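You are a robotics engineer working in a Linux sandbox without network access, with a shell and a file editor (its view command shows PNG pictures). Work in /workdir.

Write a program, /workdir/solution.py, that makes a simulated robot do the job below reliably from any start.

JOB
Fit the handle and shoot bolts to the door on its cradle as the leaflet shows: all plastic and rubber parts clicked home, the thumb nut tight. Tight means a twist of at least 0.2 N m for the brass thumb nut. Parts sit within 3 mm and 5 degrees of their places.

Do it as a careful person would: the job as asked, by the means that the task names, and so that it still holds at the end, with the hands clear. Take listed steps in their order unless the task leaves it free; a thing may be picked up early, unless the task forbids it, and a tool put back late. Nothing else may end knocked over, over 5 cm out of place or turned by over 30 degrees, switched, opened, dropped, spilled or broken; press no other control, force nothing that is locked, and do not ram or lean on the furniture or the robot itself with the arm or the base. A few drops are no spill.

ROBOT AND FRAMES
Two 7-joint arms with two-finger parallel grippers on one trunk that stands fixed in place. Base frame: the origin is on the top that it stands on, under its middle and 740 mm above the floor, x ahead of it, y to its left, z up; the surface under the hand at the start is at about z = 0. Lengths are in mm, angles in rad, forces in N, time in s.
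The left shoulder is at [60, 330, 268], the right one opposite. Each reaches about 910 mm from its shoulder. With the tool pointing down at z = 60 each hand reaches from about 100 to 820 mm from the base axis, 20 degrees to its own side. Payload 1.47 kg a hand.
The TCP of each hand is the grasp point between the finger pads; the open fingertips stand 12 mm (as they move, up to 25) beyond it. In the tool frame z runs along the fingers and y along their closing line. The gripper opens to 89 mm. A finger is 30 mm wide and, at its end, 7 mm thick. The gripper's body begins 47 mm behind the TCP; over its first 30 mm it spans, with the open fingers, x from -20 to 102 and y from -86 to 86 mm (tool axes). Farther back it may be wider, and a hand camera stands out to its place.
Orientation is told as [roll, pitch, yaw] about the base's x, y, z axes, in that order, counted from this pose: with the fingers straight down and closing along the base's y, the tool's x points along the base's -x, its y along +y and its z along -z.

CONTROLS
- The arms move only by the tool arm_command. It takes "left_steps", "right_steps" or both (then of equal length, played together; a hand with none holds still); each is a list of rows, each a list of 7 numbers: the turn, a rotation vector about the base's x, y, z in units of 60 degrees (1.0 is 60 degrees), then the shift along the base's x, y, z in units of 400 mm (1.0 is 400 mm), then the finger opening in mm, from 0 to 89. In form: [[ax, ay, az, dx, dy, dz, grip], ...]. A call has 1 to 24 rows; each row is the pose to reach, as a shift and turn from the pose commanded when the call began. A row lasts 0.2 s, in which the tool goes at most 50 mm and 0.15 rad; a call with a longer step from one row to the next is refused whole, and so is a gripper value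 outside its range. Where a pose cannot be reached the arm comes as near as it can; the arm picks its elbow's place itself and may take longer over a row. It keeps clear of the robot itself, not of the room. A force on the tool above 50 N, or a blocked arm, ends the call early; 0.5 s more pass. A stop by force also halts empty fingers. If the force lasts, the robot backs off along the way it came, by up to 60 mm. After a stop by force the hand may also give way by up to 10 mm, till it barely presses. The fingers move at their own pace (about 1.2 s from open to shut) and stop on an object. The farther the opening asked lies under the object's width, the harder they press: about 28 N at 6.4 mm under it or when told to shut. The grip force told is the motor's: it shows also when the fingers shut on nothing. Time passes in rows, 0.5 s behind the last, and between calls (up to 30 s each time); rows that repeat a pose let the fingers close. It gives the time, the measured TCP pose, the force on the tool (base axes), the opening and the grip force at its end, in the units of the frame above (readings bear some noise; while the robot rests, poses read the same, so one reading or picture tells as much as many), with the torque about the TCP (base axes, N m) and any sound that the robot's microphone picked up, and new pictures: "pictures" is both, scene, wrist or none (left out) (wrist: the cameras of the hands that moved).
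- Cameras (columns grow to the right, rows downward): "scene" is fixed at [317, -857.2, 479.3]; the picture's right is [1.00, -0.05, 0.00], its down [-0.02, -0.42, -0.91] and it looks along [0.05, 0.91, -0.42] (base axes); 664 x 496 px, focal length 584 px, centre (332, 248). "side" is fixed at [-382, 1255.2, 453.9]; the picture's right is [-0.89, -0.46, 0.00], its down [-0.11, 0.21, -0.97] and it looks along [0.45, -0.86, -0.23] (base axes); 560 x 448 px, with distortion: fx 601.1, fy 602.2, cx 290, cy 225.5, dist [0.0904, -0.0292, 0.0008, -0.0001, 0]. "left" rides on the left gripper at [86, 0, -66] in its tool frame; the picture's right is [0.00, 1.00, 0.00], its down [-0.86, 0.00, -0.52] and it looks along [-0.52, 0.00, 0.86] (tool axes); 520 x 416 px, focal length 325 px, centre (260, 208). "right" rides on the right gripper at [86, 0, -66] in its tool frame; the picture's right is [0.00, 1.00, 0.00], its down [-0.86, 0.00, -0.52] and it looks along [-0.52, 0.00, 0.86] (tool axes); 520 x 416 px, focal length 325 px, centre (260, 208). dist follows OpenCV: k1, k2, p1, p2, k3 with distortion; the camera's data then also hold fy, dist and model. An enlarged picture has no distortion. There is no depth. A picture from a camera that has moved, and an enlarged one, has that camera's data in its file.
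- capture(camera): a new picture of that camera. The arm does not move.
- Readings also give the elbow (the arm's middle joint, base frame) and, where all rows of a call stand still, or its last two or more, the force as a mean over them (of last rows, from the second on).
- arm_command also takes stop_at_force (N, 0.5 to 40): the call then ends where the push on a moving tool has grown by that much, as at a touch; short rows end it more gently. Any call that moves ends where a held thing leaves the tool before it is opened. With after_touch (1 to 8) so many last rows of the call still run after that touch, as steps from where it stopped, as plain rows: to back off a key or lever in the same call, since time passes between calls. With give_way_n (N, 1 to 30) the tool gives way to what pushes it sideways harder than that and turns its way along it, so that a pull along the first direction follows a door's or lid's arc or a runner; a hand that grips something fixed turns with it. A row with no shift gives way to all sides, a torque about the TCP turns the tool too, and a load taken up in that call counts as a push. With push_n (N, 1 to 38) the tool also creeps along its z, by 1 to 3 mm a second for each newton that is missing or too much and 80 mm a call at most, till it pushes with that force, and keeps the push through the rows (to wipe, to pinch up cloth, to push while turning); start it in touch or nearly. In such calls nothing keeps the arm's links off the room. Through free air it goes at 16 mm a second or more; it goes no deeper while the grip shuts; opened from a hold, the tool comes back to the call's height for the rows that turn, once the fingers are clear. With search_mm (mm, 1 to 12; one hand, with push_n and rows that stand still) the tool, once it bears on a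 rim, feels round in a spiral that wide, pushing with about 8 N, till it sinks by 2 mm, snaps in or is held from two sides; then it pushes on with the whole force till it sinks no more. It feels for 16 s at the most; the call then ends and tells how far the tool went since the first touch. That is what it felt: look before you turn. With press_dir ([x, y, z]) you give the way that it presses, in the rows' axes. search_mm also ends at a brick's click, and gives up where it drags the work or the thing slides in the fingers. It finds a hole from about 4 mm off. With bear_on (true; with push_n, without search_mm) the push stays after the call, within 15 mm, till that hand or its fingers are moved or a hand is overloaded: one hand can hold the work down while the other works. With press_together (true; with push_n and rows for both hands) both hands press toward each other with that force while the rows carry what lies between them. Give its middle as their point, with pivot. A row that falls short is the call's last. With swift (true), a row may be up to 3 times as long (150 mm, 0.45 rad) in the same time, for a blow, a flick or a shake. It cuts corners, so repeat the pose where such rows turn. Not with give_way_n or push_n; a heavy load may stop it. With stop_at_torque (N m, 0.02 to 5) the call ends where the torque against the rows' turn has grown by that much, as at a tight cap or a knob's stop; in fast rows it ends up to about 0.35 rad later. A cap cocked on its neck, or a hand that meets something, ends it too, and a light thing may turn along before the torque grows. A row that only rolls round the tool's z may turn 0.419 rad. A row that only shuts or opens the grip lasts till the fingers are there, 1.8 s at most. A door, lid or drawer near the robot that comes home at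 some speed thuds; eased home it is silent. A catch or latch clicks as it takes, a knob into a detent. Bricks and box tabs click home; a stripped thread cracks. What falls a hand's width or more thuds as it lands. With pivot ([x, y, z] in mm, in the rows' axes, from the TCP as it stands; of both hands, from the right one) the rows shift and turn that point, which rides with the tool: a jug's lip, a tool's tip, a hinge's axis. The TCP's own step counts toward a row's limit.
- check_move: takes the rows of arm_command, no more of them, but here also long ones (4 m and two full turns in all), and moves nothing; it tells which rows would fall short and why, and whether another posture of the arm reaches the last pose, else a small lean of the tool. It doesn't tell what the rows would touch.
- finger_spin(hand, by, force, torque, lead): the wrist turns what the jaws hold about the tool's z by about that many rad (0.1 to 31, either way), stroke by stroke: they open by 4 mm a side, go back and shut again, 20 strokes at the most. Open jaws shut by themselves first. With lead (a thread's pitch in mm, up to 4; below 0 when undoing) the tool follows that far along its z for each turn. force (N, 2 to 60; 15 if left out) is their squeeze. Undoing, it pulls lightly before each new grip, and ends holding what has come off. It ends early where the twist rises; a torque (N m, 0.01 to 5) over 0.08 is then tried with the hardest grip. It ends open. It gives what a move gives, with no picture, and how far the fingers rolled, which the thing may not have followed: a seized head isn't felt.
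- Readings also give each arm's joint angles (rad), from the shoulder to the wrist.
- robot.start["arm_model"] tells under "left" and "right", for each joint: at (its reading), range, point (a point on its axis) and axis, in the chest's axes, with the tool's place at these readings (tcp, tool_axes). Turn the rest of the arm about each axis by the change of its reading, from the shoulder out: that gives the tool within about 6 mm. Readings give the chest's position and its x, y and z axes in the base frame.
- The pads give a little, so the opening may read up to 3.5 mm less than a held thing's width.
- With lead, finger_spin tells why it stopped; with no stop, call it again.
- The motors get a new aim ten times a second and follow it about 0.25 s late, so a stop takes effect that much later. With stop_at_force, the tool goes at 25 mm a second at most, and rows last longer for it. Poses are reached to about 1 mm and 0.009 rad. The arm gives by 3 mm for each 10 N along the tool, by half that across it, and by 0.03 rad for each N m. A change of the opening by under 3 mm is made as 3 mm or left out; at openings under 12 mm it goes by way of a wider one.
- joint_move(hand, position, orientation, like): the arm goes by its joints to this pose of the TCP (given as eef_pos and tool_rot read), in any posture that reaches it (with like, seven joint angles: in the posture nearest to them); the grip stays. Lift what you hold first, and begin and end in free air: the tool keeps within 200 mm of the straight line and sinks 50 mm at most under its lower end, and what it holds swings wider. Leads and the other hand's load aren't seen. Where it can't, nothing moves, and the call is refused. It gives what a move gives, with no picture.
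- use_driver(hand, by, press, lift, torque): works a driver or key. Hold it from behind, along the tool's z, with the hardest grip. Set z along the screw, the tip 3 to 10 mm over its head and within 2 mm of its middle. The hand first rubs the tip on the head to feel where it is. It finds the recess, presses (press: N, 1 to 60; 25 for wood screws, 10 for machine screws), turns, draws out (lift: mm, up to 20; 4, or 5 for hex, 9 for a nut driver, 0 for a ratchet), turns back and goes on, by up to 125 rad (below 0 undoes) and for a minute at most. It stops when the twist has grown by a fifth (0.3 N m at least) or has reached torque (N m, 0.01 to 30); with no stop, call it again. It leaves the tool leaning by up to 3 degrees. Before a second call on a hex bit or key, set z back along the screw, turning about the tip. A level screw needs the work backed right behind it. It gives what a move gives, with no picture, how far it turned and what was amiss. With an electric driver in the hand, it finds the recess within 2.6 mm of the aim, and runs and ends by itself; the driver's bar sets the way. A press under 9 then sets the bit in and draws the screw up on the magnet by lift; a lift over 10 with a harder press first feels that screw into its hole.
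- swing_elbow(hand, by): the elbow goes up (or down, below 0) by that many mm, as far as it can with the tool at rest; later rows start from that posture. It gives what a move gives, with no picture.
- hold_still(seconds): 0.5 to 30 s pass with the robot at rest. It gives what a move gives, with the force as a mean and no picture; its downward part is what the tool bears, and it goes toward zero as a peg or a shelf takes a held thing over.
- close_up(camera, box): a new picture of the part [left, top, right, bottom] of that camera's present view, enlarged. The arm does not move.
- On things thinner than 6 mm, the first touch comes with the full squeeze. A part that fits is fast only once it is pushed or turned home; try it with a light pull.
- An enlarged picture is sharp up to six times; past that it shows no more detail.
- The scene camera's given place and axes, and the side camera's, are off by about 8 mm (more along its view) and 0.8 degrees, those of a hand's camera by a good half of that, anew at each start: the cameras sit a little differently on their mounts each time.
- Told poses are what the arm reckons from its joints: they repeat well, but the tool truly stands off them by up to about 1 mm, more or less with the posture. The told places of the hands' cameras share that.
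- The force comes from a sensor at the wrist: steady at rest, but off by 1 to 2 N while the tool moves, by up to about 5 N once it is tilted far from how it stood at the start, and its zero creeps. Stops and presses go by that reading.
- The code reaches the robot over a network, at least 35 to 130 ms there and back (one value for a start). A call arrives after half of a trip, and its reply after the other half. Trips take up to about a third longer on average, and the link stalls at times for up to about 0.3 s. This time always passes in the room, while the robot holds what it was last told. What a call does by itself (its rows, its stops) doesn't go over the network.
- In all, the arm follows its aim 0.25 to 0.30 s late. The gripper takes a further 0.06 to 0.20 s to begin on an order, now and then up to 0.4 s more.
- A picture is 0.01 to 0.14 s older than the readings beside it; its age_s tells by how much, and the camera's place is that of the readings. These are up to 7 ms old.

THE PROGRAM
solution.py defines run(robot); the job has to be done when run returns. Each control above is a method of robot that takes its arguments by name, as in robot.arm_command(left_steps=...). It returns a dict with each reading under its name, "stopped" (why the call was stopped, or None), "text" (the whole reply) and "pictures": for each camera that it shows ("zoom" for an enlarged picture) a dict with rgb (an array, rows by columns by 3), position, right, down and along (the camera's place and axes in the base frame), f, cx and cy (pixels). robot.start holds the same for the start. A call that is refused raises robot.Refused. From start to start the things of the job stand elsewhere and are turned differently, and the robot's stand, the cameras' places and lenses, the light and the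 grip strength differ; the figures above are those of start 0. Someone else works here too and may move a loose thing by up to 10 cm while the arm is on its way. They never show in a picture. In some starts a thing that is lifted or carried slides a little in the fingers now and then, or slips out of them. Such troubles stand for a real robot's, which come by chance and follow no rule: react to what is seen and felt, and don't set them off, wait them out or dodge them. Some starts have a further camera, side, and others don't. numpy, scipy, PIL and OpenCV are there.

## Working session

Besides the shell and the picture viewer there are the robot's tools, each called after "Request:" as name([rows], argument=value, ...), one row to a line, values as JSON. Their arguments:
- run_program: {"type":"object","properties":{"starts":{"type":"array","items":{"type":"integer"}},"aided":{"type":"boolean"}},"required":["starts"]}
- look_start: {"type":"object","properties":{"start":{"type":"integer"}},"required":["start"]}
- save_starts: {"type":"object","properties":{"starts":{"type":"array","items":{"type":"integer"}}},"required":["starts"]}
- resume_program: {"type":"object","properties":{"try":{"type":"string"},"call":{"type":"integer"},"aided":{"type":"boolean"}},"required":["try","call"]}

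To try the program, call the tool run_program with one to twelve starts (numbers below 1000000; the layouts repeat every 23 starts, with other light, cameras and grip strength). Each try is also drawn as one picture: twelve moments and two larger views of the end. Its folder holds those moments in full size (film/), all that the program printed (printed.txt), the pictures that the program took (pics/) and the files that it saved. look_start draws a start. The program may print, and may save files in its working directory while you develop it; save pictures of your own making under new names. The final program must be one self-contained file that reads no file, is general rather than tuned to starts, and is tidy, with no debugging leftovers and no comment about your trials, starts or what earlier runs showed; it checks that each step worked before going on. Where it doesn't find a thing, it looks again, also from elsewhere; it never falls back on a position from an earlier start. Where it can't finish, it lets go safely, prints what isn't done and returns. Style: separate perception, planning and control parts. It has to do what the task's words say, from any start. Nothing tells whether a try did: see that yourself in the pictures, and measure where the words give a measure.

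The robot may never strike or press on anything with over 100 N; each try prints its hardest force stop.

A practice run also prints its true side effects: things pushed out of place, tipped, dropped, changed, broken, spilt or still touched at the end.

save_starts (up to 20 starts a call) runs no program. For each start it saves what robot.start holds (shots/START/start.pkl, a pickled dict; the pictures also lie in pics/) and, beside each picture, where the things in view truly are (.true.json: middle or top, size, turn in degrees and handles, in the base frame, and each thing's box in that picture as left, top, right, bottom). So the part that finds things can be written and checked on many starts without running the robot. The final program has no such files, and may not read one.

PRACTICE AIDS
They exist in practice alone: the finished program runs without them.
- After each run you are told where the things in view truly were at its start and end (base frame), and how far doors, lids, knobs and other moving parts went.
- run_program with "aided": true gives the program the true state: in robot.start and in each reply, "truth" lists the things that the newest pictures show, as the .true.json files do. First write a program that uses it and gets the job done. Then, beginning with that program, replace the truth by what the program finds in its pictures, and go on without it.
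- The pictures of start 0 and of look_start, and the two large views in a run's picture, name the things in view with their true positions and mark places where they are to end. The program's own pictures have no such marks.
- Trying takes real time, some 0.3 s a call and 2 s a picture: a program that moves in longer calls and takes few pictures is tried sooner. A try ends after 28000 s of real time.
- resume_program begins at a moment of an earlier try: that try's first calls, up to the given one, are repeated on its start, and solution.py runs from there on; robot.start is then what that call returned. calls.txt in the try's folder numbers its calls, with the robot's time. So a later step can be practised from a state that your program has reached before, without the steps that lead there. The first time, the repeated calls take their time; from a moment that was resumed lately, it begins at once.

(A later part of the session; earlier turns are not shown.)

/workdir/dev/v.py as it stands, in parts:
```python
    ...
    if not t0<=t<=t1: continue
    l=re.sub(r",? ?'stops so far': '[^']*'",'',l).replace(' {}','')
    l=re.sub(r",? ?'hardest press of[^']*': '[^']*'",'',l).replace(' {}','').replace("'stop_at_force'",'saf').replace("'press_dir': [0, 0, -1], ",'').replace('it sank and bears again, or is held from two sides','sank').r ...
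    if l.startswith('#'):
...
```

View /tmp/a.png

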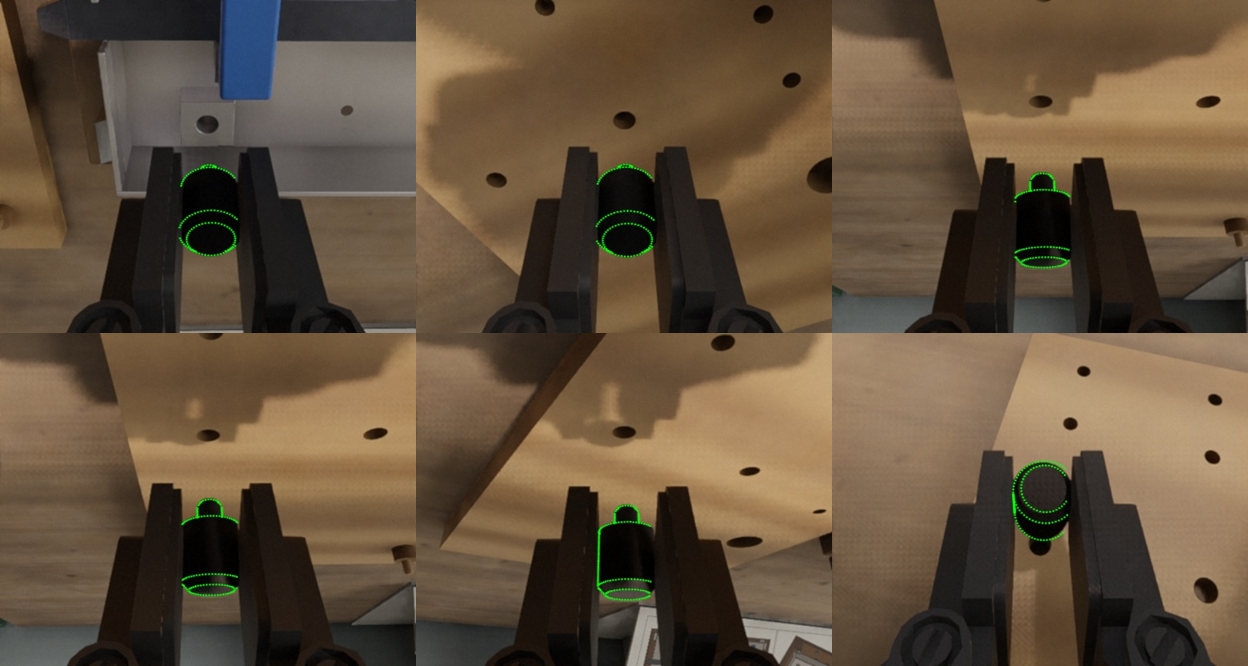

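```bash
cd /workdir && cat dev/trace.py | head -120; grep -h "pose_in_hand" runs/027_start4/out.txt | head -3 | cut -c1-300
```

```text
VERBOSE=True
def _fmt(v):
    if isinstance(v,Fit): return 'Fit(%s s%.2f n%d)'%(_fmt(v.pose),v.score,v.seen)
    if isinstance(v,Grip): return 'Grip(%s %s w%.0f/%.0f room%.1f hold%s -> %s)'%(v.hand.name[0],_fmt(v.tool),v.width,v.opening,v.room,apply(inverse(v.part)@v.tool,fingertip(v.width)*Z).round(1).tolist(),_fmt(v.part))
    if isinstance(v,np.ndarray) and v.shape==(4,4): return '[%.1f %.1f %.1f y%.1f t%.1f]'%(*v[:3,3],np.degrees(yaw_of(v)),np.degrees(angle(v[:3,2],Z)))
    if isinstance(v,np.ndarray): return str(v.round(1).tolist())
    if isinstance(v,Thing): return '%s@%s'%(v.kind.name if v.kind else 'thing',_fmt(v.pose))
    if isinstance(v,(Kind,Hand)): return v.name
    if isinstance(v,float): return '%.2f'%v
    if isinstance(v,Berth): return 'B'+_fmt(v.pose)
    if isinstance(v,(tuple,list)): return '('+' '.join(_fmt(x) for x in v[:4])+')'
    if isinstance(v,(View,Solids,Shape,Planner,dict)): return '.'
    return str(v)
_depth=[0]; _pics=[0]
def _draw(view,shape,T,others,tag):
    im=np.clip(view.rgb,0,255).astype(np.uint8).copy()
    P,t=edges_in_sight(shape,T,view,others)
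    for u in view.project(P): cv2.circle(im,tuple(int(v) for v in u*16),10,(0,255,0),-1,cv2.LINE_AA,4)
    _pics[0]+=1; name='f%03d_%s'%(_pics[0],tag); cv2.imwrite(name+'.jpg',im[...,::-1]); return name
def _wrapf(name,getargs):
    f=globals()[name]
    def g(*a,**k):
        _depth[0]+=1
        try: r=f(*a,**k)
        finally: _depth[0]-=1
        if _depth[0]==0 or name=='fit' and _depth[0]==100:
            shape,T,views,others=getargs(*a,**k); tag=''
            if isinstance(r,Fit):
                tag=' '.join(_draw(v,shape,r.pose,others,name) for v in views[:2])
                kinds=[q for q in KINDS if q.shape is shape]
                if kinds: tag+=' share '+_fmt([outline_share(kinds[0],r.pose,v,others) for v in views[:2]])+' misfit %.1f'%kinds[0].misfit(r.pose,T)
            print('  >',name,_fmt(T),'=',_fmt(r),tag)
        return r
    globals()[name]=g
_wrapf('fit',lambda shape,T,views,slack,reaches=None,others=None,axes=None:(shape,T,views,others))
_wrapf('best_fit',lambda shape,poses,views,slack,reaches,others=None:(shape,poses[0] if poses else np.eye(4),views,others))
_wrapf('pose_from_one',lambda kind,hint,view,others:(kind.shape,hint,[view],others))
_wrapf('pose_from_two',lambda kind,hints,views,others:(kind.shape,hints[0],views,others))
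_wrapf('pose_in_hand',lambda kind,T,tool,view:(kind.shape,T,[view],None))
_wrapf('find_door',lambda view,c,a,b:(DOOR,at(*c),[view],None))
def _wrapm(cls,name,quiet=False,after=None):
    f=getattr(cls,name)
    def g(self,*a,**k):
        t=_tm.process_time()
        if not quiet: print('==',name,*map(_fmt,a))
        _depth[0]+=quiet
        try: r=f(self,*a,**k)
        finally: _depth[0]-=quiet
        if r is not None and not quiet or name in('journey','placement','touch','shove'): print('  <',name,_fmt(r),'%.1fs'%(_tm.process_time()-t))
        if after: after(self,_tm.process_time()-t)
        return r
    setattr(cls,name,g)
def _show(b,t): print('  scan %.1fs:'%t,'; '.join('%s%s %.2f %s t%.0f'%('' if p in b.loose() else '?',p.kind.name,p.score,p.middle.round().astype(int).tolist(),np.degrees(angle(p.pose[:3,2],Z))) for p in b.things if p.kind and p.loose))
_wrapm(Bench,'scan',True,_show)
for _n in('journey','placement','touch','shove'): _wrapm(Planner,_n,True)
for _n in('calibrate','inspect','pick','place','recover','make_room','shove','lower'): _wrapm(Worker,_n)
for _n in('fit_parts','seat_under','press','tighten','try_twist','carry_door','clear_cradle'): _wrapm(Fitter,_n)
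_mc=mount_correction
def mount_correction(s):
    r=_mc(s); print('  mount',np.degrees(turn_vector(r[0][:3,:3])),r[0][:3,3],_fmt(r[1]),'spread %.2f'%r[2]); return r
_sas=seat_as_seen
def seat_as_seen(seat,*a):
    r=_sas(seat,*a); print('  seat shift',(r-seat)[:3,3]); return r
  > pose_in_hand [233.0 -855.3 25.0 y-164.9 t0.2] = Fit([232.7 -855.6 24.9 y-164.9 t0.7] s0.74 n148) f057_pose_in_hand share (0.54) misfit 0.5
  > pose_in_hand [259.3 -374.2 48.0 y-89.7 t0.3] = Fit([259.8 -373.7 47.8 y-89.6 t0.2] s0.55 n326) f061_pose_in_hand share (0.45) misfit 1.1
  > pose_in_hand [259.2 -374.1 126.6 y-105.0 t0.2] = Fit([258.8 -373.9 126.7 y-105.0 t0.3] s0.55 n157) f075_pose_in_hand share (0.69) misfit 0.4
```

```bash
cd /workdir && cat src/30_fit.py | sed -n 1,223p
```

```text
# ======================================================================================
# Perception
# ======================================================================================

class View:
    """A picture with its camera's pose, and the bodies of the hand that stand in its way."""

    def __init__(self, picture, camera, correction=None, blockers=None):
        self.camera = camera
        axes = np.c_[picture["right"], picture["down"], picture["along"]]
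        self.told = pose(Rotation.from_matrix(axes).as_matrix(), picture["position"])
        self.pose = self.told if correction is None else self.told @ correction
        self.f, self.centre = picture["f"], np.array([picture["cx"], picture["cy"]]) - 0.5
        self.rgb = picture["rgb"]
        self.size = np.array(self.rgb.shape[1::-1])
        self.blockers = blockers or Solids()
        self._blurred, self._fields = {}, {}

    @property
    def eye(self):
        return self.pose[:3, 3]

    def project(self, points):
        local = (points - self.eye) @ self.pose[:3, :3]
        return self.centre + self.f * local[..., :2] / np.maximum(local[..., 2:], 1e-3)

    def rays(self, pixels):
        flat = (np.atleast_2d(pixels) - self.centre) / self.f
        return unit(np.c_[flat, np.ones(len(flat))] @ self.pose[:3, :3].T)

    def on_level(self, pixels, z):
        rays = self.rays(pixels)
        return self.eye + rays * (z - self.eye[2]) / np.minimum(rays[:, 2:], -0.05)

    def covers(self, points, border=3):
        pixels = self.project(points)
        return ((pixels > border) & (pixels < self.size - 1 - border)).all(axis=-1)

    def pixel_size(self, point):
        return max(float((point - self.eye) @ self.pose[:3, 2]), 1.0) / self.f

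    def colours(self, points, blur=0.8):
        """The colours at these points in space, from a picture smoothed over so many pixels."""
        level = int(np.clip(round(2 * np.log2(blur / 0.8)), 0, 7))
        if level not in self._blurred:
            self._blurred[level] = cv2.GaussianBlur(self.rgb.astype(np.float32), (0, 0), 0.8 * 2 ** (level / 2))
        pixels = self.project(points).astype(np.float32).reshape(len(points), -1, 2)
        values = cv2.remap(self._blurred[level], pixels, None, cv2.INTER_LINEAR, borderMode=cv2.BORDER_REPLICATE)
        return values.reshape(*points.shape[:-1], 3)

    def shrunk(self, scale):
        """The picture at a smaller scale, and where the hand leaves it free."""
        size = np.maximum(np.round(self.size * scale).astype(int), 8)
        small = cv2.resize(self.rgb.astype(np.float32), size, interpolation=cv2.INTER_AREA)
        free = np.ones(small.shape[:2], np.uint8)
        for _, corners in self.blockers.bodies:
            outline = np.clip((self.project(corners) + 0.5) * size / self.size - 0.5, -1e4, 1e4)
            cv2.fillConvexPoly(free, cv2.convexHull(np.round(outline).astype(np.int32)), 0)
        return small, cv2.erode(free, np.ones((5, 5)))

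    def edge_field(self, scale):
        """For each pixel of the shrunk picture, the edge there as a vector at twice its angle."""
        scale = min(1.12 ** round(np.log(scale) / np.log(1.12)), 1.0)
        if scale not in self._fields:
            small, free = self.shrunk(scale)
            small = cv2.GaussianBlur(small, (0, 0), 0.7)
            slope = cv2.Sobel(small, -1, 1, 0) + 1j * cv2.Sobel(small, -1, 0, 1)
            field = np.square(slope).sum(axis=2) / np.square(8 * (small.mean(axis=2) + 50))
            field *= free / (np.abs(field) + 0.04 ** 2)
            self._fields[scale] = np.dstack([field.real, field.imag]).astype(np.float32)
        return self._fields[scale]


Fit = namedtuple("Fit", "pose score seen")
Fit.__doc__ = "A pose, the share of the edges in sight that the pictures confirm, and their count."


def edges_in_sight(shape, T, view, others=None):
    """Edge points of a shape at pose T that a view should show, with their tangents."""
    eye = apply(inverse(T), view.eye)
    points, tangents = shape.edges(eye)
    shown = ~shape.solids.hide(points, eye, -0.12)
    points, tangents = apply(T, points[shown]), tangents[shown] @ T[:3, :3].T
    shown = view.covers(points) & (np.abs((tangents * unit(points - view.eye)).sum(axis=1)) < 0.96)
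    points, tangents = points[shown], tangents[shown]
    shown = ~view.blockers.hide(points, view.eye, 0.4)
    if others is not None:
        shown &= ~others.hide(points, view.eye, -0.2)
    return points[shown], tangents[shown]


def find_edges(view, points, tangents, reach):
    """Looks across each edge point, within a reach, for the likeliest step in colour.

    Returns the directions looked in, the offsets found and how clear each step is (0 to 1).
    """
    pixel = view.pixel_size(points.mean(axis=0))
    pitch = max(reach / 8, 0.6 * pixel)
    half = max(int(round(reach / pitch)), 2) + 2
    offsets = np.arange(-half, half + 1) * pitch
    across = unit(np.cross(tangents, points - view.eye))
    along = np.array([-1.0, 0.0, 1.0]) * max(1.3 * pixel, 0.3)
    grid = (points[:, None, None] + offsets[None, :, None, None] * across[:, None, None]
            + along[None, None, :, None] * tangents[:, None, None])
    blur = max(0.8, 0.8 * pitch / pixel)
    colours = view.colours(grid, blur)
    profile = colours.mean(axis=2)
    slope = np.linalg.norm(profile[:, 2:] - profile[:, :-2], axis=2) / (2 * pitch / pixel)
    drift = np.linalg.norm(colours[:, 1:-1, 2] - colours[:, 1:-1, 0], axis=2) / (2 * along[2] / pixel)
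    slope = np.maximum(slope - drift, 0) * np.hypot(blur, 1.0) / (profile[:, 1:-1].mean(axis=2) + 50)
    peak = (slope[:, 1:-1] >= slope[:, :-2]) & (slope[:, 1:-1] > slope[:, 2:])
    clarity = slope[:, 1:-1] ** 2 / (slope[:, 1:-1] ** 2 + 0.045 ** 2)
    merit = peak * clarity * slope[:, 1:-1] ** 0.3 * np.exp(-(offsets[2:-2] / offsets[-3]) ** 2)
    rows, best = np.arange(len(points)), merit.argmax(axis=1)
    before, top, after = (slope[rows, best + k] for k in range(3))
    between = np.clip(0.5 * (before - after) / np.minimum(before - 2 * top + after, -1e-9), -0.5, 0.5)
    return across, offsets[2:-2][best] + between * pitch, (peak * clarity)[rows, best]


def fit(shape, T, views, slack, reaches=(3.0, 1.5, 0.8, 0.4), others=None, axes=None):
    """Moves a shape from pose T till its edges lie on those in the pictures.

    slack tells how far the pose may be off T: three turns, then three shifts, about and
    along the given axes (those of the base frame if left out).
    """
    basis = np.kron(np.eye(2), np.eye(3) if axes is None else axes)
    prior = basis @ np.diag(1 / np.square(slack)) @ basis.T
    start, score, seen = T, 0.0, 0
    for reach in np.repeat(reaches, 2):
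        found = []
        for view in views:
            points, tangents = edges_in_sight(shape, T, view, others)
            if len(points):
                floor = max(0.12, 0.6 * view.pixel_size(T[:3, 3]))
                found.append((points, *find_edges(view, points, tangents, reach), np.full(len(points), floor)))
        if sum(len(f[0]) for f in found) < 8:
            return Fit(T, 0.0, 0)
        points, across, offsets, clarity, floor = (np.concatenate(column) for column in zip(*found))
        jacobian = np.c_[np.cross(points - T[:3, 3], across), across]
        drift, step = difference(T, start), np.zeros(6)
        for share in (1.0, 0.6, 0.4, 0.3):
            scale = np.maximum(share * reach, floor)
            weights = clarity / (1 + ((offsets - jacobian @ step) / scale) ** 2) ** 2 / (2 * scale) ** 2
            weights *= min(1.0, 60 / len(points))  # the errors along an edge don't average out
            step = np.linalg.solve(jacobian.T @ (weights[:, None] * jacobian) + prior,
                                   jacobian.T @ (weights * offsets) - prior @ drift)
        T = moved(T, step)
        misses = (offsets - jacobian @ step) / np.maximum(2 * floor, 0.35)
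        score, seen = float(np.mean(clarity * np.exp(-misses ** 2))), len(points)
    return Fit(T, score, seen)


def grid(centre, half_x, half_y, cell):
    """Level points around a centre."""
    xs, ys = (np.arange(-round(half / cell), round(half / cell) + 1) * cell for half in (half_x, half_y))
    return np.stack(np.meshgrid(xs, ys, [0.0]), axis=-1).reshape(-1, 3) + centre


def search(shape, guesses, view, shifts, cell, count):
    """Tries a shape at each guessed pose with each shift; gives the poses that match a view best."""
    field = view.edge_field(view.pixel_size(guesses[0][:3, 3] + shifts.mean(axis=0)) / cell)
    scale = np.array(field.shape[1::-1]) / view.size
    lens = np.c_[np.r_[np.diag(view.f * scale), [(0, 0)]], np.r_[(view.centre + 0.5) * scale - 0.5, 1]]
    lens = lens @ view.pose[:3, :3].T
    batches = np.array_split((shifts @ lens.T).astype(np.float32), len(shifts) // 600 + 1)
    matches = []
    for T in guesses:
        eye = apply(inverse(T), view.eye)
        points, tangents = shape.edges(eye)
        chosen = np.linspace(0, len(points) - 1, min(len(points), 200)).astype(int)
        chosen = chosen[~shape.solids.hide(points[chosen], eye, -0.12)]
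        points, tangents = apply(T, points[chosen]), tangents[chosen] @ T[:3, :3].T
        along = (view.project(points + tangents) - view.project(points)) @ (1, 1j)
        weights = -along ** 2 / (np.abs(along) + 1e-6) / np.abs(along).sum()
        weights = np.c_[weights.real, weights.imag].ravel().astype(np.float32)
        seen, scores = (lens @ (points - view.eye).T).astype(np.float32), []
        for batch in batches:
            u, v, w = (seen[k] + batch[:, k:k + 1] for k in range(3))
            scores.append(cv2.remap(field, u / w, v / w, cv2.INTER_NEAREST).reshape(len(batch), -1) @ weights)
        scores = np.concatenate(scores)
        for _ in range(min(count, 3)):
            best = scores.argmax()
            matches.append((scores[best], shifted(T, shifts[best])))
            good = np.flatnonzero(scores > 0.3 * scores[best])
            scores[good[np.abs(shifts[good] - shifts[best]).max(axis=1) < 8 * cell]] = -1
    corners, distinct = shape.solids.corners[::5], []
    for score, T in sorted(matches, key=lambda match: -match[0]):
        if score < 0 or len(distinct) == count:
            break
        if all(np.abs(apply(T, corners) - apply(other, corners)).max() > 5 * cell for other in distinct):
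            distinct.append(T)
    return distinct


def mount_from(sightings):
    """How a camera truly sits on its hand, from (view, pose) sightings of a thing flat on the bench.

    Gives the thing's pose as well, and by how many mm the sightings disagree.
    """
    def misfits(p):
        correction, thing = pose(turn(p[:3]), p[3:6]), at(p[6], p[7], 0, p[8])
        errors = [difference(view.told @ correction @ inverse(view.pose) @ T, thing) for view, T in sightings]
        return np.r_[np.ravel(np.array(errors) / (0.004, 0.004, 0.002, 0.5, 0.5, 0.7)), p[:3] / 0.01, p[3:6] / 8]

    T = sightings[0][1]
    solution = least_squares(misfits, np.r_[np.zeros(6), T[:2, 3], yaw_of(T)], loss="soft_l1", x_scale="jac")
    p, spread = solution.x, np.abs(solution.fun[:-6].reshape(-1, 6)[:, 3:]).max() * 0.6
    return pose(turn(p[:3]), p[3:6]), at(*p[6:8], 0, p[8]), spread


def mount_correction(sightings):
    """The same from sightings of the door, which is fitted anew in each view from where they all put it."""
    views = [view for view, _ in sightings]
    for reaches in ((3, 1.5, 0.8), *[(2, 1, 0.6)] * 3):
        correction, door, _ = mount_from(sightings)
        for view in views:
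            view.pose = view.told @ correction
        fits = [fit(DOOR, door, [view], (0.006, 0.006, 0.006, 1.5, 1.5, 1.5), reaches) for view in views]
        sightings = [(view, found.pose) for view, found in zip(views, fits)]
    correction, door, spread = mount_from(sightings)
    return correction, door, spread if sorted(found.score for found in fits)[-3] > 0.42 else np.inf
```

```bash
cd /workdir && cat > dev/slides.py <<'EOF'
"""slides.py RUN...: in-hand fits split into along-ray / across-ray parts (tool frame)"""
import sys,re,glob,numpy as np
from scipy.spatial.transform import Rotation
for run in sys.argv[1:]:
  for fn in sorted(glob.glob('/workdir/runs/%03d_start*/out.txt'%int(run))):
    tool=None; kind=''; t=0; print(fn[14:-8])
    for l in open(fn):
        m=re.match(r'#\d+ t([\d.]+) \S+ .*?\b[lr] (-?[\d.]+),(-?[\d.]+),(-?[\d.]+) (-?[\d.]+),(-?[\d.]+),(-?[\d.]+) F',l)
        if m:
            v=[float(x) for x in m.groups()]; t=v[0]; p=np.array(v[1:4]); R=Rotation.from_euler('xyz',v[4:]).as_matrix()@np.diag([-1,1,-1])
        m=re.match(r'== pick (.*?)@',l)
        if m: kind=m.group(1); n=0
        m=re.match(r'  > pose_in_hand \[(\S+) (\S+) (\S+) y(\S+) t(\S+)\] = Fit\(\[(\S+) (\S+) (\S+) y(\S+) t(\S+)\] s(\S+) n(\d+)\) (f\d+).*misfit (\S+)',l)
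        if m:
            g=m.groups(); a=np.array(g[:3],float); b=np.array(g[5:8],float); d=b-a; n+=1
            eye=p+R@[86,0,-66]; ray=(a-eye)/np.linalg.norm(a-eye); perp=np.cross(R[:,1],ray)
            if float(g[-1])>1.5: print('  t%.0f %-10s #%d %s lean%3.0f ray%5.1f perp%5.1f side%5.1f | tool x%5.1f z%5.1f | dz%5.1f tilt %s>%s yaw %s>%s s%s mis %s'%(t,kind[-10:],n,g[12],np.degrees(np.arccos(-R[2,2])),d@ray,d@perp,d@R[:,1],d@R[:,0],d@R[:,2],d[2],g[4],g[9],g[3],g[8],g[10],g[-1]))
EOF
python dev/slides.py 20 21 25 26 27 | cut -c1-170
```

```text
020_start0
  t124 handle     #1 f032 lean  0 ray  8.3 perp -0.1 side -0.1 | tool x -4.3 z  7.1 | dz -7.1 tilt 0.3>1.1 yaw -90.2>-90.2 s0.65 mis 9.1
  t308 shoot bolt #1 f065 lean  0 ray -0.0 perp  0.1 side -0.0 | tool x  0.1 z -0.0 | dz  0.0 tilt 0.2>0.6 yaw 89.6>89.8 s0.72 mis 1.8
  t333 shoot bolt #1 f071 lean  0 ray  0.2 perp -0.9 side -0.6 | tool x -0.9 z  0.0 | dz  0.0 tilt 179.9>178.6 yaw -90.1>-89.9 s0.72 mis 4.7
  t365 clip       #1 f078 lean 10 ray-17.1 perp -3.1 side -0.5 | tool x  9.9 z-14.3 | dz 15.8 tilt 0.0>30.7 yaw 89.8>89.8 s0.79 mis 22.3
  t398 clip       #1 f086 lean  0 ray  3.6 perp -1.2 side  0.8 | tool x -3.4 z  1.7 | dz -1.7 tilt 0.1>0.5 yaw -90.4>-90.4 s0.67 mis 4.0
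020_start1
  t110 handle     #1 f026 lean  0 ray -0.4 perp  0.9 side -0.2 | tool x  1.0 z  0.1 | dz -0.1 tilt 0.3>1.1 yaw -89.7>-89.2 s0.39 mis 2.3
  t174 bush       #1 f040 lean  0 ray  8.6 perp -0.1 side  0.5 | tool x -5.8 z  6.4 | dz -6.4 tilt 0.1>11.4 yaw 0.3>0.3 s0.42 mis 11.5
  t176 bush       #2 f041 lean 12 ray -9.0 perp -3.0 side  0.6 | tool x  3.7 z -8.7 | dz  7.8 tilt 0.3>12.2 yaw 30.1>30.0 s0.76 mis 12.6
  t179 bush       #3 f042 lean  1 ray -0.8 perp  1.1 side -0.8 | tool x  1.3 z  0.1 | dz -0.1 tilt 0.4>0.3 yaw -45.0>-45.0 s0.75 mis 1.6
  t195 bush       #1 f045 lean  0 ray  0.8 perp -0.6 side  1.1 | tool x -1.0 z  0.2 | dz -0.2 tilt 0.4>0.3 yaw -0.3>-0.3 s0.67 mis 1.6
  t291 shoot bolt #1 f063 lean  0 ray -0.0 perp  0.1 side  0.8 | tool x  0.1 z -0.0 | dz  0.0 tilt 0.2>1.0 yaw -90.1>-90.0 s0.78 mis 3.1
  t403 bolt guide #1 f085 lean 30 ray  1.6 perp -2.8 side -0.6 | tool x -3.2 z -0.7 | dz  2.2 tilt 0.0>0.9 yaw -180.0>-179.9 s0.59 mis 3.5
  t409 bolt guide #2 f086 lean 59 ray 12.1 perp  3.2 side -0.1 | tool x -6.0 z 11.0 | dz-10.8 tilt 89.9>85.7 yaw 0.1>-0.1 s0.49 mis 13.0
  t416 bolt guide #3 f087 lean 27 ray-10.4 perp -1.1 side -0.4 | tool x  6.2 z -8.4 | dz  4.7 tilt 0.1>3.6 yaw -179.9>-179.8 s0.79 mis 10.9
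  t518 bolt guide #1 f099 lean 10 ray  1.1 perp -1.9 side -0.4 | tool x -2.1 z -0.7 | dz  0.3 tilt 89.9>87.9 yaw -180.0>-179.9 s0.65 mis 2.6
  t551 bolt guide #1 f103 lean 30 ray  1.0 perp -1.6 side -0.5 | tool x -1.8 z -0.3 | dz  1.2 tilt 0.3>0.1 yaw 179.7>179.8 s0.77 mis 2.0
021_start0
  t140 handle     #1 f033 lean  0 ray  9.5 perp -0.7 side -0.2 | tool x -5.5 z  7.8 | dz -7.8 tilt 0.2>0.1 yaw -90.3>-90.1 s0.63 mis 9.8
  t330 shoot bolt #1 f070 lean  0 ray  2.6 perp -1.1 side -0.7 | tool x -1.8 z  2.2 | dz -2.2 tilt 179.9>179.0 yaw -90.6>-90.6 s0.74 mis 6.0
  t365 shoot bolt #1 f080 lean  0 ray  0.0 perp  0.3 side -0.2 | tool x  0.3 z  0.1 | dz -0.1 tilt 0.4>1.3 yaw -90.1>-90.1 s0.74 mis 3.2
  t368 shoot bolt #2 f081 lean  1 ray -0.0 perp  0.1 side -0.0 | tool x  0.1 z -0.0 | dz  0.0 tilt 0.1>0.6 yaw -90.6>-90.6 s0.75 mis 2.3
  t400 shoot bolt #1 f090 lean  0 ray  1.4 perp  0.7 side -0.9 | tool x  0.3 z  1.5 | dz -1.5 tilt 0.1>1.0 yaw -90.1>-90.0 s0.77 mis 4.8
  t434 shoot bolt #1 f100 lean  0 ray  2.6 perp  0.8 side -0.3 | tool x  0.1 z  2.7 | dz -2.7 tilt 179.8>178.4 yaw -90.5>-90.5 s0.80 mis 7.4
  t780 bolt guide #1 f154 lean  0 ray  2.9 perp -2.2 side -0.3 | tool x -3.6 z  0.4 | dz -0.4 tilt 89.9>93.5 yaw -0.0>-0.1 s0.72 mis 4.2
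  t933 bolt guide #1 f176 lean 25 ray  0.1 perp -2.0 side -0.1 | tool x -1.5 z -1.3 | dz  1.8 tilt 0.2>1.7 yaw -0.1>0.1 s0.75 mis 2.3
  t1052 bolt guide #1 f193 lean 10 ray  1.0 perp -0.6 side  0.3 | tool x -1.1 z  0.4 | dz -0.2 tilt 0.2>0.6 yaw 179.7>-179.4 s0.64 mis 1.6
  t1110 washer     #1 f203 lean  0 ray  2.3 perp -0.9 side -1.1 | tool x -2.3 z  0.9 | dz -0.9 tilt 0.3>1.0 yaw 89.6>89.6 s0.72 mis 2.9
  t1390 buffer     #1 f226 lean 65 ray  1.4 perp  0.7 side -0.1 | tool x -0.5 z  1.5 | dz -1.1 tilt 0.4>0.4 yaw 59.9>59.9 s0.71 mis 1.7
  t1427 buffer     #1 f231 lean  0 ray  1.6 perp  0.2 side  0.2 | tool x -0.9 z  1.3 | dz -1.3 tilt 0.3>0.7 yaw 89.6>89.6 s0.64 mis 1.7
  t1474 buffer     #1 f237 lean 25 ray  1.4 perp -0.6 side  1.0 | tool x -1.4 z  0.6 | dz -1.1 tilt 89.8>89.5 yaw -179.9>179.9 s0.58 mis 1.9
021_start4
  t430 shoot bolt #1 f070 lean 18 ray -0.5 perp -1.7 side  0.3 | tool x -1.5 z -1.0 | dz  0.5 tilt 0.5>1.0 yaw 89.7>89.8 s0.73 mis 3.5
025_start0
  t333 shoot bolt #1 f069 lean  0 ray  4.5 perp -1.6 side -0.1 | tool x -2.6 z  4.0 | dz -4.0 tilt 179.8>179.8 yaw -89.5>-89.3 s0.72 mis 5.9
  t372 shoot bolt #1 f079 lean  0 ray  0.0 perp  0.0 side -0.2 | tool x  0.0 z  0.0 | dz  0.0 tilt 179.6>179.0 yaw -89.7>-89.6 s0.66 mis 4.9
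  t406 shoot bolt #1 f089 lean  0 ray -0.0 perp  0.1 side  0.1 | tool x  0.1 z  0.0 | dz  0.0 tilt 180.0>179.4 yaw -89.8>-89.7 s0.64 mis 2.0
  t440 shoot bolt #1 f098 lean  0 ray -0.0 perp  0.1 side -0.2 | tool x  0.1 z -0.0 | dz  0.0 tilt 179.5>179.5 yaw -89.5>-89.5 s0.67 mis 1.7
  t474 shoot bolt #1 f107 lean  0 ray  2.5 perp  0.0 side -0.3 | tool x -0.4 z  2.5 | dz -2.5 tilt 0.1>1.2 yaw -89.2>-89.1 s0.63 mis 6.2
  t532 shoot bolt #1 f117 lean  0 ray  1.7 perp -1.4 side -0.5 | tool x -1.8 z  1.3 | dz -1.3 tilt 0.3>1.6 yaw -89.0>-89.0 s0.68 mis 6.3
  t567 shoot bolt #1 f127 lean  0 ray  0.0 perp  0.0 side  0.0 | tool x  0.0 z  0.0 | dz  0.0 tilt 179.7>179.4 yaw -89.5>-89.4 s0.67 mis 1.7
  t610 clip       #1 f137 lean 10 ray  1.2 perp -0.2 side  1.6 | tool x -0.9 z  0.8 | dz -0.6 tilt 0.2>0.7 yaw -104.9>-104.9 s0.77 mis 2.0
  t652 clip       #1 f143 lean  0 ray  2.4 perp -0.8 side  1.0 | tool x -2.2 z  1.1 | dz -1.1 tilt 0.1>0.6 yaw -105.1>-105.1 s0.71 mis 2.7
  t873 bolt guide #1 f165 lean 10 ray  5.6 perp -1.0 side -0.2 | tool x -4.6 z  3.2 | dz -2.4 tilt 89.9>94.1 yaw 0.2>0.4 s0.83 mis 6.5
  t958 bolt guide #1 f179 lean  0 ray-23.4 perp -1.9 side -0.1 | tool x 14.5 z-18.5 | dz 18.5 tilt 90.0>126.8 yaw 119.9>120.1 s0.47 mis 27.3
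  t994 bolt guide #1 f187 lean  0 ray 20.2 perp -1.8 side  0.1 | tool x-15.1 z 13.6 | dz-13.6 tilt 90.0>81.2 yaw 120.0>119.9 s0.36 mis 21.2
  t1265 washer     #1 f226 lean  0 ray  2.4 perp -0.2 side -0.8 | tool x -1.8 z  1.6 | dz -1.6 tilt 0.3>0.2 yaw 90.3>90.3 s0.68 mis 2.6
025_start4
026_start0
027_start1
  t112 handle     #1 f056 lean  0 ray -1.0 perp  1.3 side -1.2 | tool x  1.6 z -0.2 | dz  0.2 tilt 0.3>0.8 yaw -89.7>-89.2 s0.52 mis 2.9
  t342 shoot bolt #1 f101 lean  0 ray  0.0 perp  0.2 side  0.7 | tool x  0.2 z  0.1 | dz -0.1 tilt 0.2>0.3 yaw -89.6>-89.4 s0.79 mis 2.0
  t466 bolt guide #1 f129 lean 25 ray  1.3 perp -2.2 side -1.3 | tool x -2.5 z -0.6 | dz  1.6 tilt 0.4>0.4 yaw -179.7>-179.6 s0.78 mis 3.0
  t528 bolt guide #1 f141 lean 35 ray  1.0 perp -1.6 side -0.6 | tool x -1.9 z -0.4 | dz  1.4 tilt 0.1>5.0 yaw -179.9>-179.5 s0.64 mis 3.3
  t632 bolt guide #1 f162 lean 25 ray  2.4 perp  2.5 side  0.9 | tool x  0.1 z  3.5 | dz -3.2 tilt 0.3>5.1 yaw 0.0>-0.1 s0.79 mis 4.8
  t703 bolt guide #1 f172 lean 25 ray  1.1 perp -1.3 side  0.6 | tool x -1.7 z -0.1 | dz  0.8 tilt 0.1>0.9 yaw 0.0>-0.0 s0.80 mis 2.1
  t950 buffer     #1 f192 lean 25 ray  1.3 perp -1.9 side  0.5 | tool x -2.3 z -0.4 | dz  1.3 tilt 0.3>0.4 yaw -14.5>-14.5 s0.72 mis 2.6
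  t1081 buffer     #1 f212 lean 25 ray  2.8 perp  0.5 side  0.7 | tool x -1.6 z  2.4 | dz -1.5 tilt 0.1>0.4 yaw 105.2>105.2 s0.66 mis 3.0
027_start4
  t363 shoot bolt #1 f100 lean  0 ray  0.1 perp -0.2 side -0.2 | tool x -0.2 z  0.1 | dz -0.1 tilt 0.2>1.7 yaw -89.6>-89.6 s0.73 mis 5.9
  t366 shoot bolt #2 f101 lean  2 ray  0.1 perp  0.1 side -0.5 | tool x  0.1 z  0.1 | dz -0.1 tilt 0.1>0.6 yaw -89.6>-89.5 s0.73 mis 1.9
  t532 bolt guide #1 f136 lean 65 ray  2.1 perp  1.4 side -0.5 | tool x -0.5 z  2.4 | dz -1.5 tilt 0.2>1.7 yaw 0.3>0.2 s0.83 mis 3.0
  t537 bolt guide #2 f137 lean 23 ray  1.0 perp -1.3 side  0.2 | tool x -1.6 z -0.2 | dz  0.8 tilt 90.1>90.1 yaw -59.8>-59.9 s0.64 mis 1.7
  t612 bolt guide #1 f150 lean 18 ray  1.5 perp -0.1 side  0.4 | tool x -1.0 z  1.1 | dz -0.7 tilt 90.0>89.2 yaw 179.8>179.8 s0.58 mis 1.6
  t729 washer     #2 f167 lean  0 ray  1.6 perp  0.2 side  0.3 | tool x -1.0 z  1.3 | dz -1.3 tilt 179.7>142.9 yaw -89.7>-89.6 s0.71 mis 8.7
  t1217 buffer     #1 f215 lean 35 ray  3.9 perp -1.0 side  0.2 | tool x -3.3 z  2.2 | dz  0.1 tilt 0.2>1.7 yaw 75.2>75.2 s0.76 mis 4.5
  t1224 buffer     #2 f216 lean 53 ray -0.5 perp  0.7 side  1.6 | tool x  0.8 z  0.1 | dz  0.6 tilt 90.0>89.3 yaw 120.1>120.2 s0.64 mis 1.9
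  t1248 buffer     #1 f220 lean 25 ray  2.8 perp -0.9 side  1.2 | tool x -2.6 z  1.4 | dz -0.2 tilt 0.1>0.0 yaw 119.9>119.9 s0.65 mis 3.2
  t1290 buffer     #1 f229 lean  0 ray  2.5 perp -0.4 side  0.6 | tool x -2.0 z  1.5 | dz -1.5 tilt 0.3>0.5 yaw 90.2>90.2 s0.59 mis 2.7
  t1318 buffer     #1 f235 lean 25 ray  3.1 perp -1.4 side  0.3 | tool x -3.1 z  1.3 | dz  0.1 tilt 0.1>0.9 yaw 90.2>90.2 s0.71 mis 3.6
  t1363 buffer     #1 f244 lean  0 ray  2.8 perp -0.0 side  0.5 | tool x -1.9 z  2.0 | dz -2.0 tilt 0.2>0.4 yaw 89.9>89.9 s0.62 mis 2.8
  t1389 buffer     #1 f250 lean 25 ray  1.8 perp -1.3 side  1.1 | tool x -2.2 z  0.5 | dz  0.5 tilt 0.0>0.6 yaw 88.3>88.3 s0.61 mis 2.5
  t1413 buffer     #2 f252 lean 25 ray  0.1 perp -0.6 side  0.0 | tool x -0.5 z -0.3 | dz  0.5 tilt 0.7>8.0 yaw 88.5>88.6 s0.63 mis 3.1
  t1420 buffer     #3 f253 lean 57 ray -3.2 perp  1.7 side  0.8 | tool x  3.4 z -1.2 | dz  3.5 tilt 89.9>90.9 yaw 119.9>119.7 s0.65 mis 3.9
  t1444 buffer     #1 f258 lean 25 ray  3.6 perp -1.3 side  1.5 | tool x -3.4 z  1.7 | dz -0.1 tilt 0.2>1.1 yaw 134.1>134.1 s0.68 mis 4.2
  t1501 buffer     #1 f265 lean 25 ray  9.4 perp -1.8 side  0.8 | tool x -8.0 z  5.2 | dz -1.3 tilt 89.9>110.4 yaw 120.0>120.1 s0.66 mis 13.4
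  t1531 buffer     #1 f270 lean 25 ray  3.8 perp -1.1 side -0.5 | tool x -3.4 z  2.0 | dz -0.4 tilt 0.2>1.0 yaw -60.4>-60.5 s0.66 mis 4.2
  t1603 buffer     #1 f279 lean 25 ray  0.3 perp -1.4 side -0.7 | tool x -1.2 z -0.8 | dz  1.2 tilt 90.3>111.1 yaw -60.2>-59.7 s0.61 mis 5.5
  t1609 buffer     #2 f280 lean 46 ray  6.0 perp  0.9 side  2.1 | tool x -3.8 z  4.7 | dz -0.6 tilt 90.0>89.7 yaw 120.1>120.0 s0.64 mis 6.4
  t1636 buffer     #1 f285 lean 65 ray  0.4 perp  1.5 side  1.9 | tool x  0.7 z  1.3 | dz  0.1 tilt 0.2>0.5 yaw 103.3>103.3 s0.61 mis 2.4
  t1655 buffer     #1 f289 lean  0 ray  2.9 perp -0.7 side  0.3 | tool x -2.5 z  1.7 | dz -1.7 tilt 0.1>0.2 yaw 90.1>90.1 s0.62 mis 3.0
  t1681 buffer     #1 f295 lean 25 ray  1.4 perp -1.1 side  1.1 | tool x -1.8 z  0.3 | dz  0.5 tilt 0.1>0.3 yaw 87.9>87.9 s0.59 mis 2.1
  t1723 buffer     #1 f303 lean  0 ray  2.7 perp  0.3 side  0.4 | tool x -1.6 z  2.2 | dz -2.2 tilt 0.3>0.1 yaw 90.2>90.2 s0.58 mis 2.8
  t1782 buffer     #1 f314 lean 65 ray  1.7 perp  1.3 side -0.9 | tool x -0.3 z  2.1 | dz -1.2 tilt 0.2>1.3 yaw -47.2>-47.2 s0.75 mis 2.6
  t1805 buffer     #1 f319 lean  0 ray  2.8 perp -0.0 side  0.3 | tool x -1.9 z  2.0 | dz -2.0 tilt 0.4>0.5 yaw 90.4>90.4 s0.61 mis 2.9
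```

```bash
cd /workdir && grep -h -B4 -A3 "pop" runs/02[0-7]_start*/out.txt | sed -E "s/,? ?'stops so far': '[^']*'//; s/,? ?'hardest press of[^']*': '[^']*'//; s/'press_dir': \[0, 0, -1\], //" | cut -c1-200 | head -40; echo; for r in 025_start0 027_start1 027_start4; do grep -h -A6 "^== press" runs/$r/out.txt | sed -E "s/,? ?'stops so far': '[^']*'//; s/,? ?'hardest press of[^']*': '[^']*'//; s/'press_dir': \[0, 0, -1\], //" | grep -E "== press|push_n|heard" | cut -c1-150; done
```

```text
  < touch (right [280.7 -374.4 110.5 y45.0 t180.0]) 0.1s
#284 t441.2 joint  r 280.6,-374.5,165.4 0.002,0.002,-2.357 F-0.1,-0.5,-0.1 g22.9/0  
#285 t442.5 arm_c  r 280.7,-374.4,165.3 0.002,0.002,-2.357 F0.0,-0.5,-0.1 g0.0/23  
#286 t445.1 arm_c {'stop_at_force': 5} r 280.7,-374.5,115.9 0.0,0.0,-2.357 F-0.1,-0.7,0.2 g0.0/23  
#287 t447.3 arm_c {'push_n': 37, 'give_way_n': 2} r 282.0,-374.6,108.9 0.007,0.0,-2.356 F-4.6,1.2,36.5 g0.0/21  {'heard': 'snap, pop'}
#288 t448.5 arm_c  r 281.8,-375.0,110.1 -0.011,-0.011,-2.357 F-2.7,-0.1,5.1 g0.0/22  {'heard': 'snap'}
#289 t449.6 arm_c  r 282.2,-374.8,164.5 -0.007,-0.008,-2.356 F-0.1,-0.6,0.1 g0.0/23  
  < press True 0.1s

== press bush@[261.0 124.6 59.7 y-15.0 t0.3] B[260.1 124.9 58.0 y0.0 t0.0]
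== press clip@[239.8 123.6 75.8 y-105.0 t0.4] B[240.1 123.5 74.0 y0.0 t0.0]
== press clip@[279.5 124.3 75.6 y-105.0 t0.2] B[279.8 124.2 74.0 y0.0 t0.0]
#438 t699.9 arm_c {'push_n': 37, 'give_way_n': 2} l 280.8,123.1,108.8 0.007,-0.002,-2.352 F-2.4,2.1,36.0 g0.0/22  {'heard': 'snap'}
== press bolt guide@[280.1 56.3 71.9 y0.3 t0.0] B[280.6 55.7 70.2 y0.0 t0.0]
#466 t743.2 arm_c {'push_n': 37, 'give_way_n': 2} r 281.1,56.7,108.0 0.014,-0.003,-0.52 F-2.0,-2.7,36.2 g0.0/22  {'heard': 'snap'}
== press bolt guide@[279.4 -14.5 71.9 y-178.5 t0.8] B[279.4 -15.2 70.2 y0.0 t0.0]
#514 t838.5 arm_c {'push_n': 37, 'give_way_n': 2} r 279.5,-15.1,108.1 -0.009,0.007,-2.356 F-1.0,-3.6,36.8 g0.0/22  {'heard': 'snap'}
== press bolt guide@[239.8 194.1 71.7 y-179.6 t0.3] B[240.0 193.9 70.2 y0.0 t0.0]
#576 t932.7 arm_c {'push_n': 37, 'give_way_n': 2} l 240.8,193.5,107.5 -0.002,0.004,1.569 F-4.9,1.7,39.2 g0.0/22  {'heard': 'snap'}
== press bolt guide@[239.9 263.9 71.8 y178.7 t0.3] B[241.6 263.6 70.2 y0.0 t0.0]
== press buffer@[321.5 -23.6 65.8 y90.0 t0.1] B[321.7 -23.9 64.0 y0.0 t0.0]
#879 t1569.1 arm_c {'push_n': 37, 'give_way_n': 2} r 321.8,-23.6,105.8 0.01,-0.01,0.002 F-1.3,-2.6,35.3 g0.0/22  {'heard': 'snap'}
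== press buffer@[321.4 275.3 66.0 y120.0 t0.0] B[322.2 273.5 64.0 y0.0 t0.0]
== press bush@[260.5 -175.0 59.7 y0.1 t0.0] B[260.9 -174.7 58.0 y0.1 t0.0]
#157 t237.0 arm_c {'push_n': 37, 'give_way_n': 2} r 261.8,-173.7,91.3 0.002,0.002,-1.565 F-0.2,0.2,1.7 g14.7/0 STOP 6 (right hand): the force on the t
== press clip@[240.3 -174.0 75.8 y-89.9 t0.1] B[240.3 -174.1 74.0 y0.1 t0.0]
#249 t382.9 arm_c {'push_n': 37, 'give_way_n': 2} r 235.3,-173.3,108.7 -0.007,0.023,3.136 F-3.6,-4.2,37.3 g0.0/22  {'heard': 'snap'}
== press clip@[281.2 -174.7 75.8 y-89.9 t0.1] B[281.3 -174.5 74.0 y0.1 t0.0]
#271 t413.6 arm_c {'push_n': 37, 'give_way_n': 2} r 287.2,-173.0,108.7 0.0,-0.017,-3.138 F-2.6,-3.1,37.0 g0.0/22  {'heard': 'snap'}
== press bolt guide@[240.6 -104.0 72.0 y179.1 t0.1] B[240.4 -104.1 70.2 y0.1 t0.0]
#332 t503.4 arm_c {'push_n': 37, 'give_way_n': 2} r 240.7,-104.1,107.5 -0.002,0.0,-3.138 F-1.5,-1.7,34.8 g0.0/22  {'heard': 'snap'}
== press bolt guide@[240.7 -34.6 71.9 y-179.6 t0.3] B[240.6 -34.7 70.2 y0.1 t0.0]
#378 t564.0 arm_c {'push_n': 37, 'give_way_n': 2} r 240.8,-33.7,107.3 -0.005,0.002,3.141 F-1.7,-5.4,38.1 g0.0/22  {'heard': 'snap'}
== press bolt guide@[281.6 -245.5 71.9 y0.4 t0.5] B[281.5 -245.5 70.2 y0.1 t0.0]
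#432 t647.6 arm_c {'push_n': 37, 'give_way_n': 2} r 282.0,-245.3,107.4 0.0,0.005,-2.356 F-2.6,-1.8,36.9 g0.0/22  {'heard': 'snap'}
== press bolt guide@[281.7 -315.6 71.8 y-1.3 t0.0] B[281.6 -315.6 70.2 y0.1 t0.0]
#487 t718.9 arm_c {'push_n': 37, 'give_way_n': 2} r 282.5,-315.9,107.4 0.005,0.0,-1.835 F-4.1,-3.4,39.1 g0.0/22  {'heard': 'snap'}
== press buffer@[321.4 -324.4 65.6 y-89.9 t0.2] B[320.9 -324.3 64.0 y0.1 t0.0]
#586 t994.8 arm_c {'push_n': 37, 'give_way_n': 2} r 323.2,-324.6,105.3 -0.003,0.008,-3.141 F-2.7,-2.2,36.2 g0.0/23  {'heard': 'snap'}
== press buffer@[321.4 -24.0 65.4 y105.1 t0.2] B[319.3 -23.7 64.0 y0.1 t0.0]
#655 t1099.9 arm_c {'push_n': 37, 'give_way_n': 2} l 320.1,-25.0,105.1 -0.01,0.007,1.053 F-0.1,1.9,33.8 g0.0/22  {'heard': 'snap'}
== press bush@[259.4 -375.4 59.5 y-104.9 t0.1] B[259.7 -373.7 58.0 y0.1 t0.0]
#169 t267.1 arm_c {'push_n': 37, 'give_way_n': 2} r 263.2,-374.0,91.4 0.005,0.004,1.571 F-2.9,2.1,38.8 g13.6/2  {'heard': 'snap'}
== press clip@[240.1 -374.1 75.7 y-104.9 t0.2] B[240.1 -374.2 74.0 y0.1 t0.0]
#262 t413.9 arm_c {'push_n': 37, 'give_way_n': 2} r 231.2,-372.7,110.7 0.005,-0.099,2.876 F-6.2,0.3,38.1 g0.0/22  
== press clip@[280.8 -374.3 75.7 y-89.9 t0.1] B[280.7 -374.4 74.0 y0.1 t0.0]
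#287 t447.3 arm_c {'push_n': 37, 'give_way_n': 2} r 282.0,-374.6,108.9 0.007,0.0,-2.356 F-4.6,1.2,36.5 g0.0/21  {'heard': 'snap, pop'}
#288 t448.5 arm_c  r 281.8,-375.0,110.1 -0.011,-0.011,-2.357 F-2.7,-0.1,5.1 g0.0/22  {'heard': 'snap'}
== press bolt guide@[240.0 -304.5 71.8 y179.6 t0.3] B[239.9 -304.4 70.2 y0.1 t0.0]
#325 t505.7 arm_c {'push_n': 37, 'give_way_n': 2} r 231.2,-304.1,109.0 -0.005,-0.103,-3.14 F-5.8,0.3,38.6 g0.0/22  {'heard': 'snap'}
== press bolt guide@[240.0 -233.9 71.8 y179.3 t0.2] B[239.7 -234.3 70.2 y0.1 t0.0]
#383 t590.6 arm_c {'push_n': 37, 'give_way_n': 2} r 240.8,-232.5,107.7 0.007,0.002,3.14 F-2.3,-5.7,38.3 g0.0/22  {'heard': 'snap'}
== press bolt guide@[280.0 -443.4 71.6 y-179.8 t0.5] B[280.3 -443.9 70.2 y0.1 t0.0]
#422 t648.8 arm_c {'push_n': 37, 'give_way_n': 2} r 281.2,-444.4,107.7 -0.003,0.005,2.356 F-3.3,3.2,38.4 g0.0/22  {'heard': 'snap'}
== press bolt guide@[281.2 -515.0 71.5 y0.0 t0.4] B[280.9 -514.6 70.2 y0.1 t0.0]
#446 t685.7 arm_c {'push_n': 37, 'give_way_n': 2} r 281.1,-514.8,107.7 0.009,-0.003,-1.831 F-2.2,1.3,35.5 g0.0/22  {'heard': 'snap'}
== press buffer@[321.6 -524.3 65.4 y90.1 t0.5] B[321.3 -524.1 64.0 y0.1 t0.0]
#981 t1759.2 arm_c {'push_n': 37, 'give_way_n': 2} r 322.2,-524.8,105.4 -0.009,-0.006,0.007 F-3.0,0.7,36.2 g0.0/22  {'heard': 'snap'}
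== press buffer@[321.1 -224.0 65.5 y90.1 t0.4] B[320.8 -224.3 64.0 y0.1 t0.0]
#1031 t1830.2 arm_c {'push_n': 37, 'give_way_n': 2} r 322.1,-223.5,105.5 0.002,-0.005,-0.26 F-2.8,-4.3,38.0 g0.0/22  {'heard': 'snap'}
```

```bash
cd /workdir && sed -n 1,110p src/10_geometry.py; cat dev/ed.py; cat dev/build.py
```

```text
"""Fits a handle and shoot bolts to a door on its cradle, in the order of the leaflet.

Parts of this file: geometry, shapes of the things, perception, planning, control, the job.
Lengths are in mm, angles in rad; poses are 4x4 matrices in the base frame.
"""
import functools
import itertools
from collections import namedtuple

import cv2
import numpy as np
from scipy.optimize import least_squares
from scipy.spatial.transform import Rotation

# ======================================================================================
# Geometry
# ======================================================================================

PI = np.pi
X, Y, Z = np.eye(3)
TOOL_DOWN = np.diag([-1.0, 1.0, -1.0])


def unit(v):
    v = np.asarray(v, float)
    return v / np.maximum(np.linalg.norm(v, axis=-1, keepdims=True), 1e-9)


def turn(vector):
    """Rotation matrix of a rotation vector."""
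    return cv2.Rodrigues(np.asarray(vector, float))[0]


def turn_vector(matrix):
    return Rotation.from_matrix(matrix).as_rotvec()


def pose(rotation=None, position=None):
    T = np.eye(4)
    if rotation is not None:
        T[:3, :3] = rotation
    if position is not None:
        T[:3, 3] = position
    return T


def at(x=0.0, y=0.0, z=0.0, yaw=0.0):
    return pose(turn(yaw * Z), (x, y, z))


def inverse(T):
    return pose(T[:3, :3].T, -T[:3, :3].T @ T[:3, 3])


def apply(T, points):
    return np.asarray(points, float) @ T[:3, :3].T + T[:3, 3]


def shifted(T, shift):
    return pose(T[:3, :3], T[:3, 3] + shift)


def moved(T, step):
    """T turned about its own origin by step[:3] and shifted by step[3:], in base axes."""
    return pose(turn(step[:3]) @ T[:3, :3], T[:3, 3] + step[3:])


def difference(A, B):
    """The step that takes pose B to pose A."""
    return np.r_[turn_vector(A[:3, :3] @ B[:3, :3].T), A[:3, 3] - B[:3, 3]]


def distance(A, B):
    return float(np.linalg.norm(A[:3, 3] - B[:3, 3]))


def angle(a, b):
    return float(np.arccos(np.clip(unit(a) @ unit(b), -1, 1)))


def align(a, b):
    """The smallest rotation that takes direction a to direction b."""
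    axis = np.cross(a, b)
    if np.linalg.norm(axis) < 1e-6:
        axis = np.cross(a, X if abs(unit(a)[0]) < 0.9 else Y)
    return turn(unit(axis) * angle(a, b))


def yaw_of(T):
    return float(np.arctan2(T[1, 0], T[0, 0]))


def wrap(a, period=2 * PI):
    return (a + period / 2) % period - period / 2


def body_top(planes, x, y, swell=0.0):
    """The height of a convex body over each place; 0 beside it."""
    rise = np.where(np.abs(planes[:, 2]) < 1e-6, 1e-6, planes[:, 2])
    offsets = planes[:, 3] + swell * np.hypot(planes[:, 0], planes[:, 1])
    bounds = (offsets - x[..., None] * planes[:, 0] - y[..., None] * planes[:, 1]) / rise
    top = bounds[..., rise > 0].min(axis=-1)
    return np.where(top >= bounds[..., rise < 0].max(axis=-1), top, 0.0)


class Solids:
    """A set of convex bodies, each given by its planes as rows (normal, offset) and its corners."""

    def __init__(self, bodies=()):
        self.bodies = list(bodies)
def sub(f,a,b):
    import glob
    f=glob.glob('/workdir/src/%s*'%f)[0] if f[0].isdigit() else '/workdir/'+f
    s=open(f).read(); assert s.count(a)==1,(f,a[:80],s.count(a)); open(f,'w').write(s.replace(a,b))
def between(f,a,b,new):
    import glob
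    f=glob.glob('/workdir/src/%s*'%f)[0]
    s=open(f).read(); assert s.count(a)==1,(f,a,s.count(a)); i=s.index(a); j=s.index(b,i) if b else len(s); open(f,'w').write(s[:i]+new+s[j:])
"""build.py [--final] [extra files...]: concatenates src/*.py (+ dev extras) into solution.py"""
import glob,sys
args=[a for a in sys.argv[1:] if not a.startswith('--')]
text=''.join(open(f).read() for f in sorted(glob.glob('/workdir/src/*.py'))).rstrip()+'\n'
if '--final' not in sys.argv:
    for a in args+['dev/record.py']: text+='\n\n'+open('/workdir/'+a).read()
compile(text,'solution.py','exec')
open('/workdir/solution.py','w').write(text); print(len(text.splitlines()),'lines')
```

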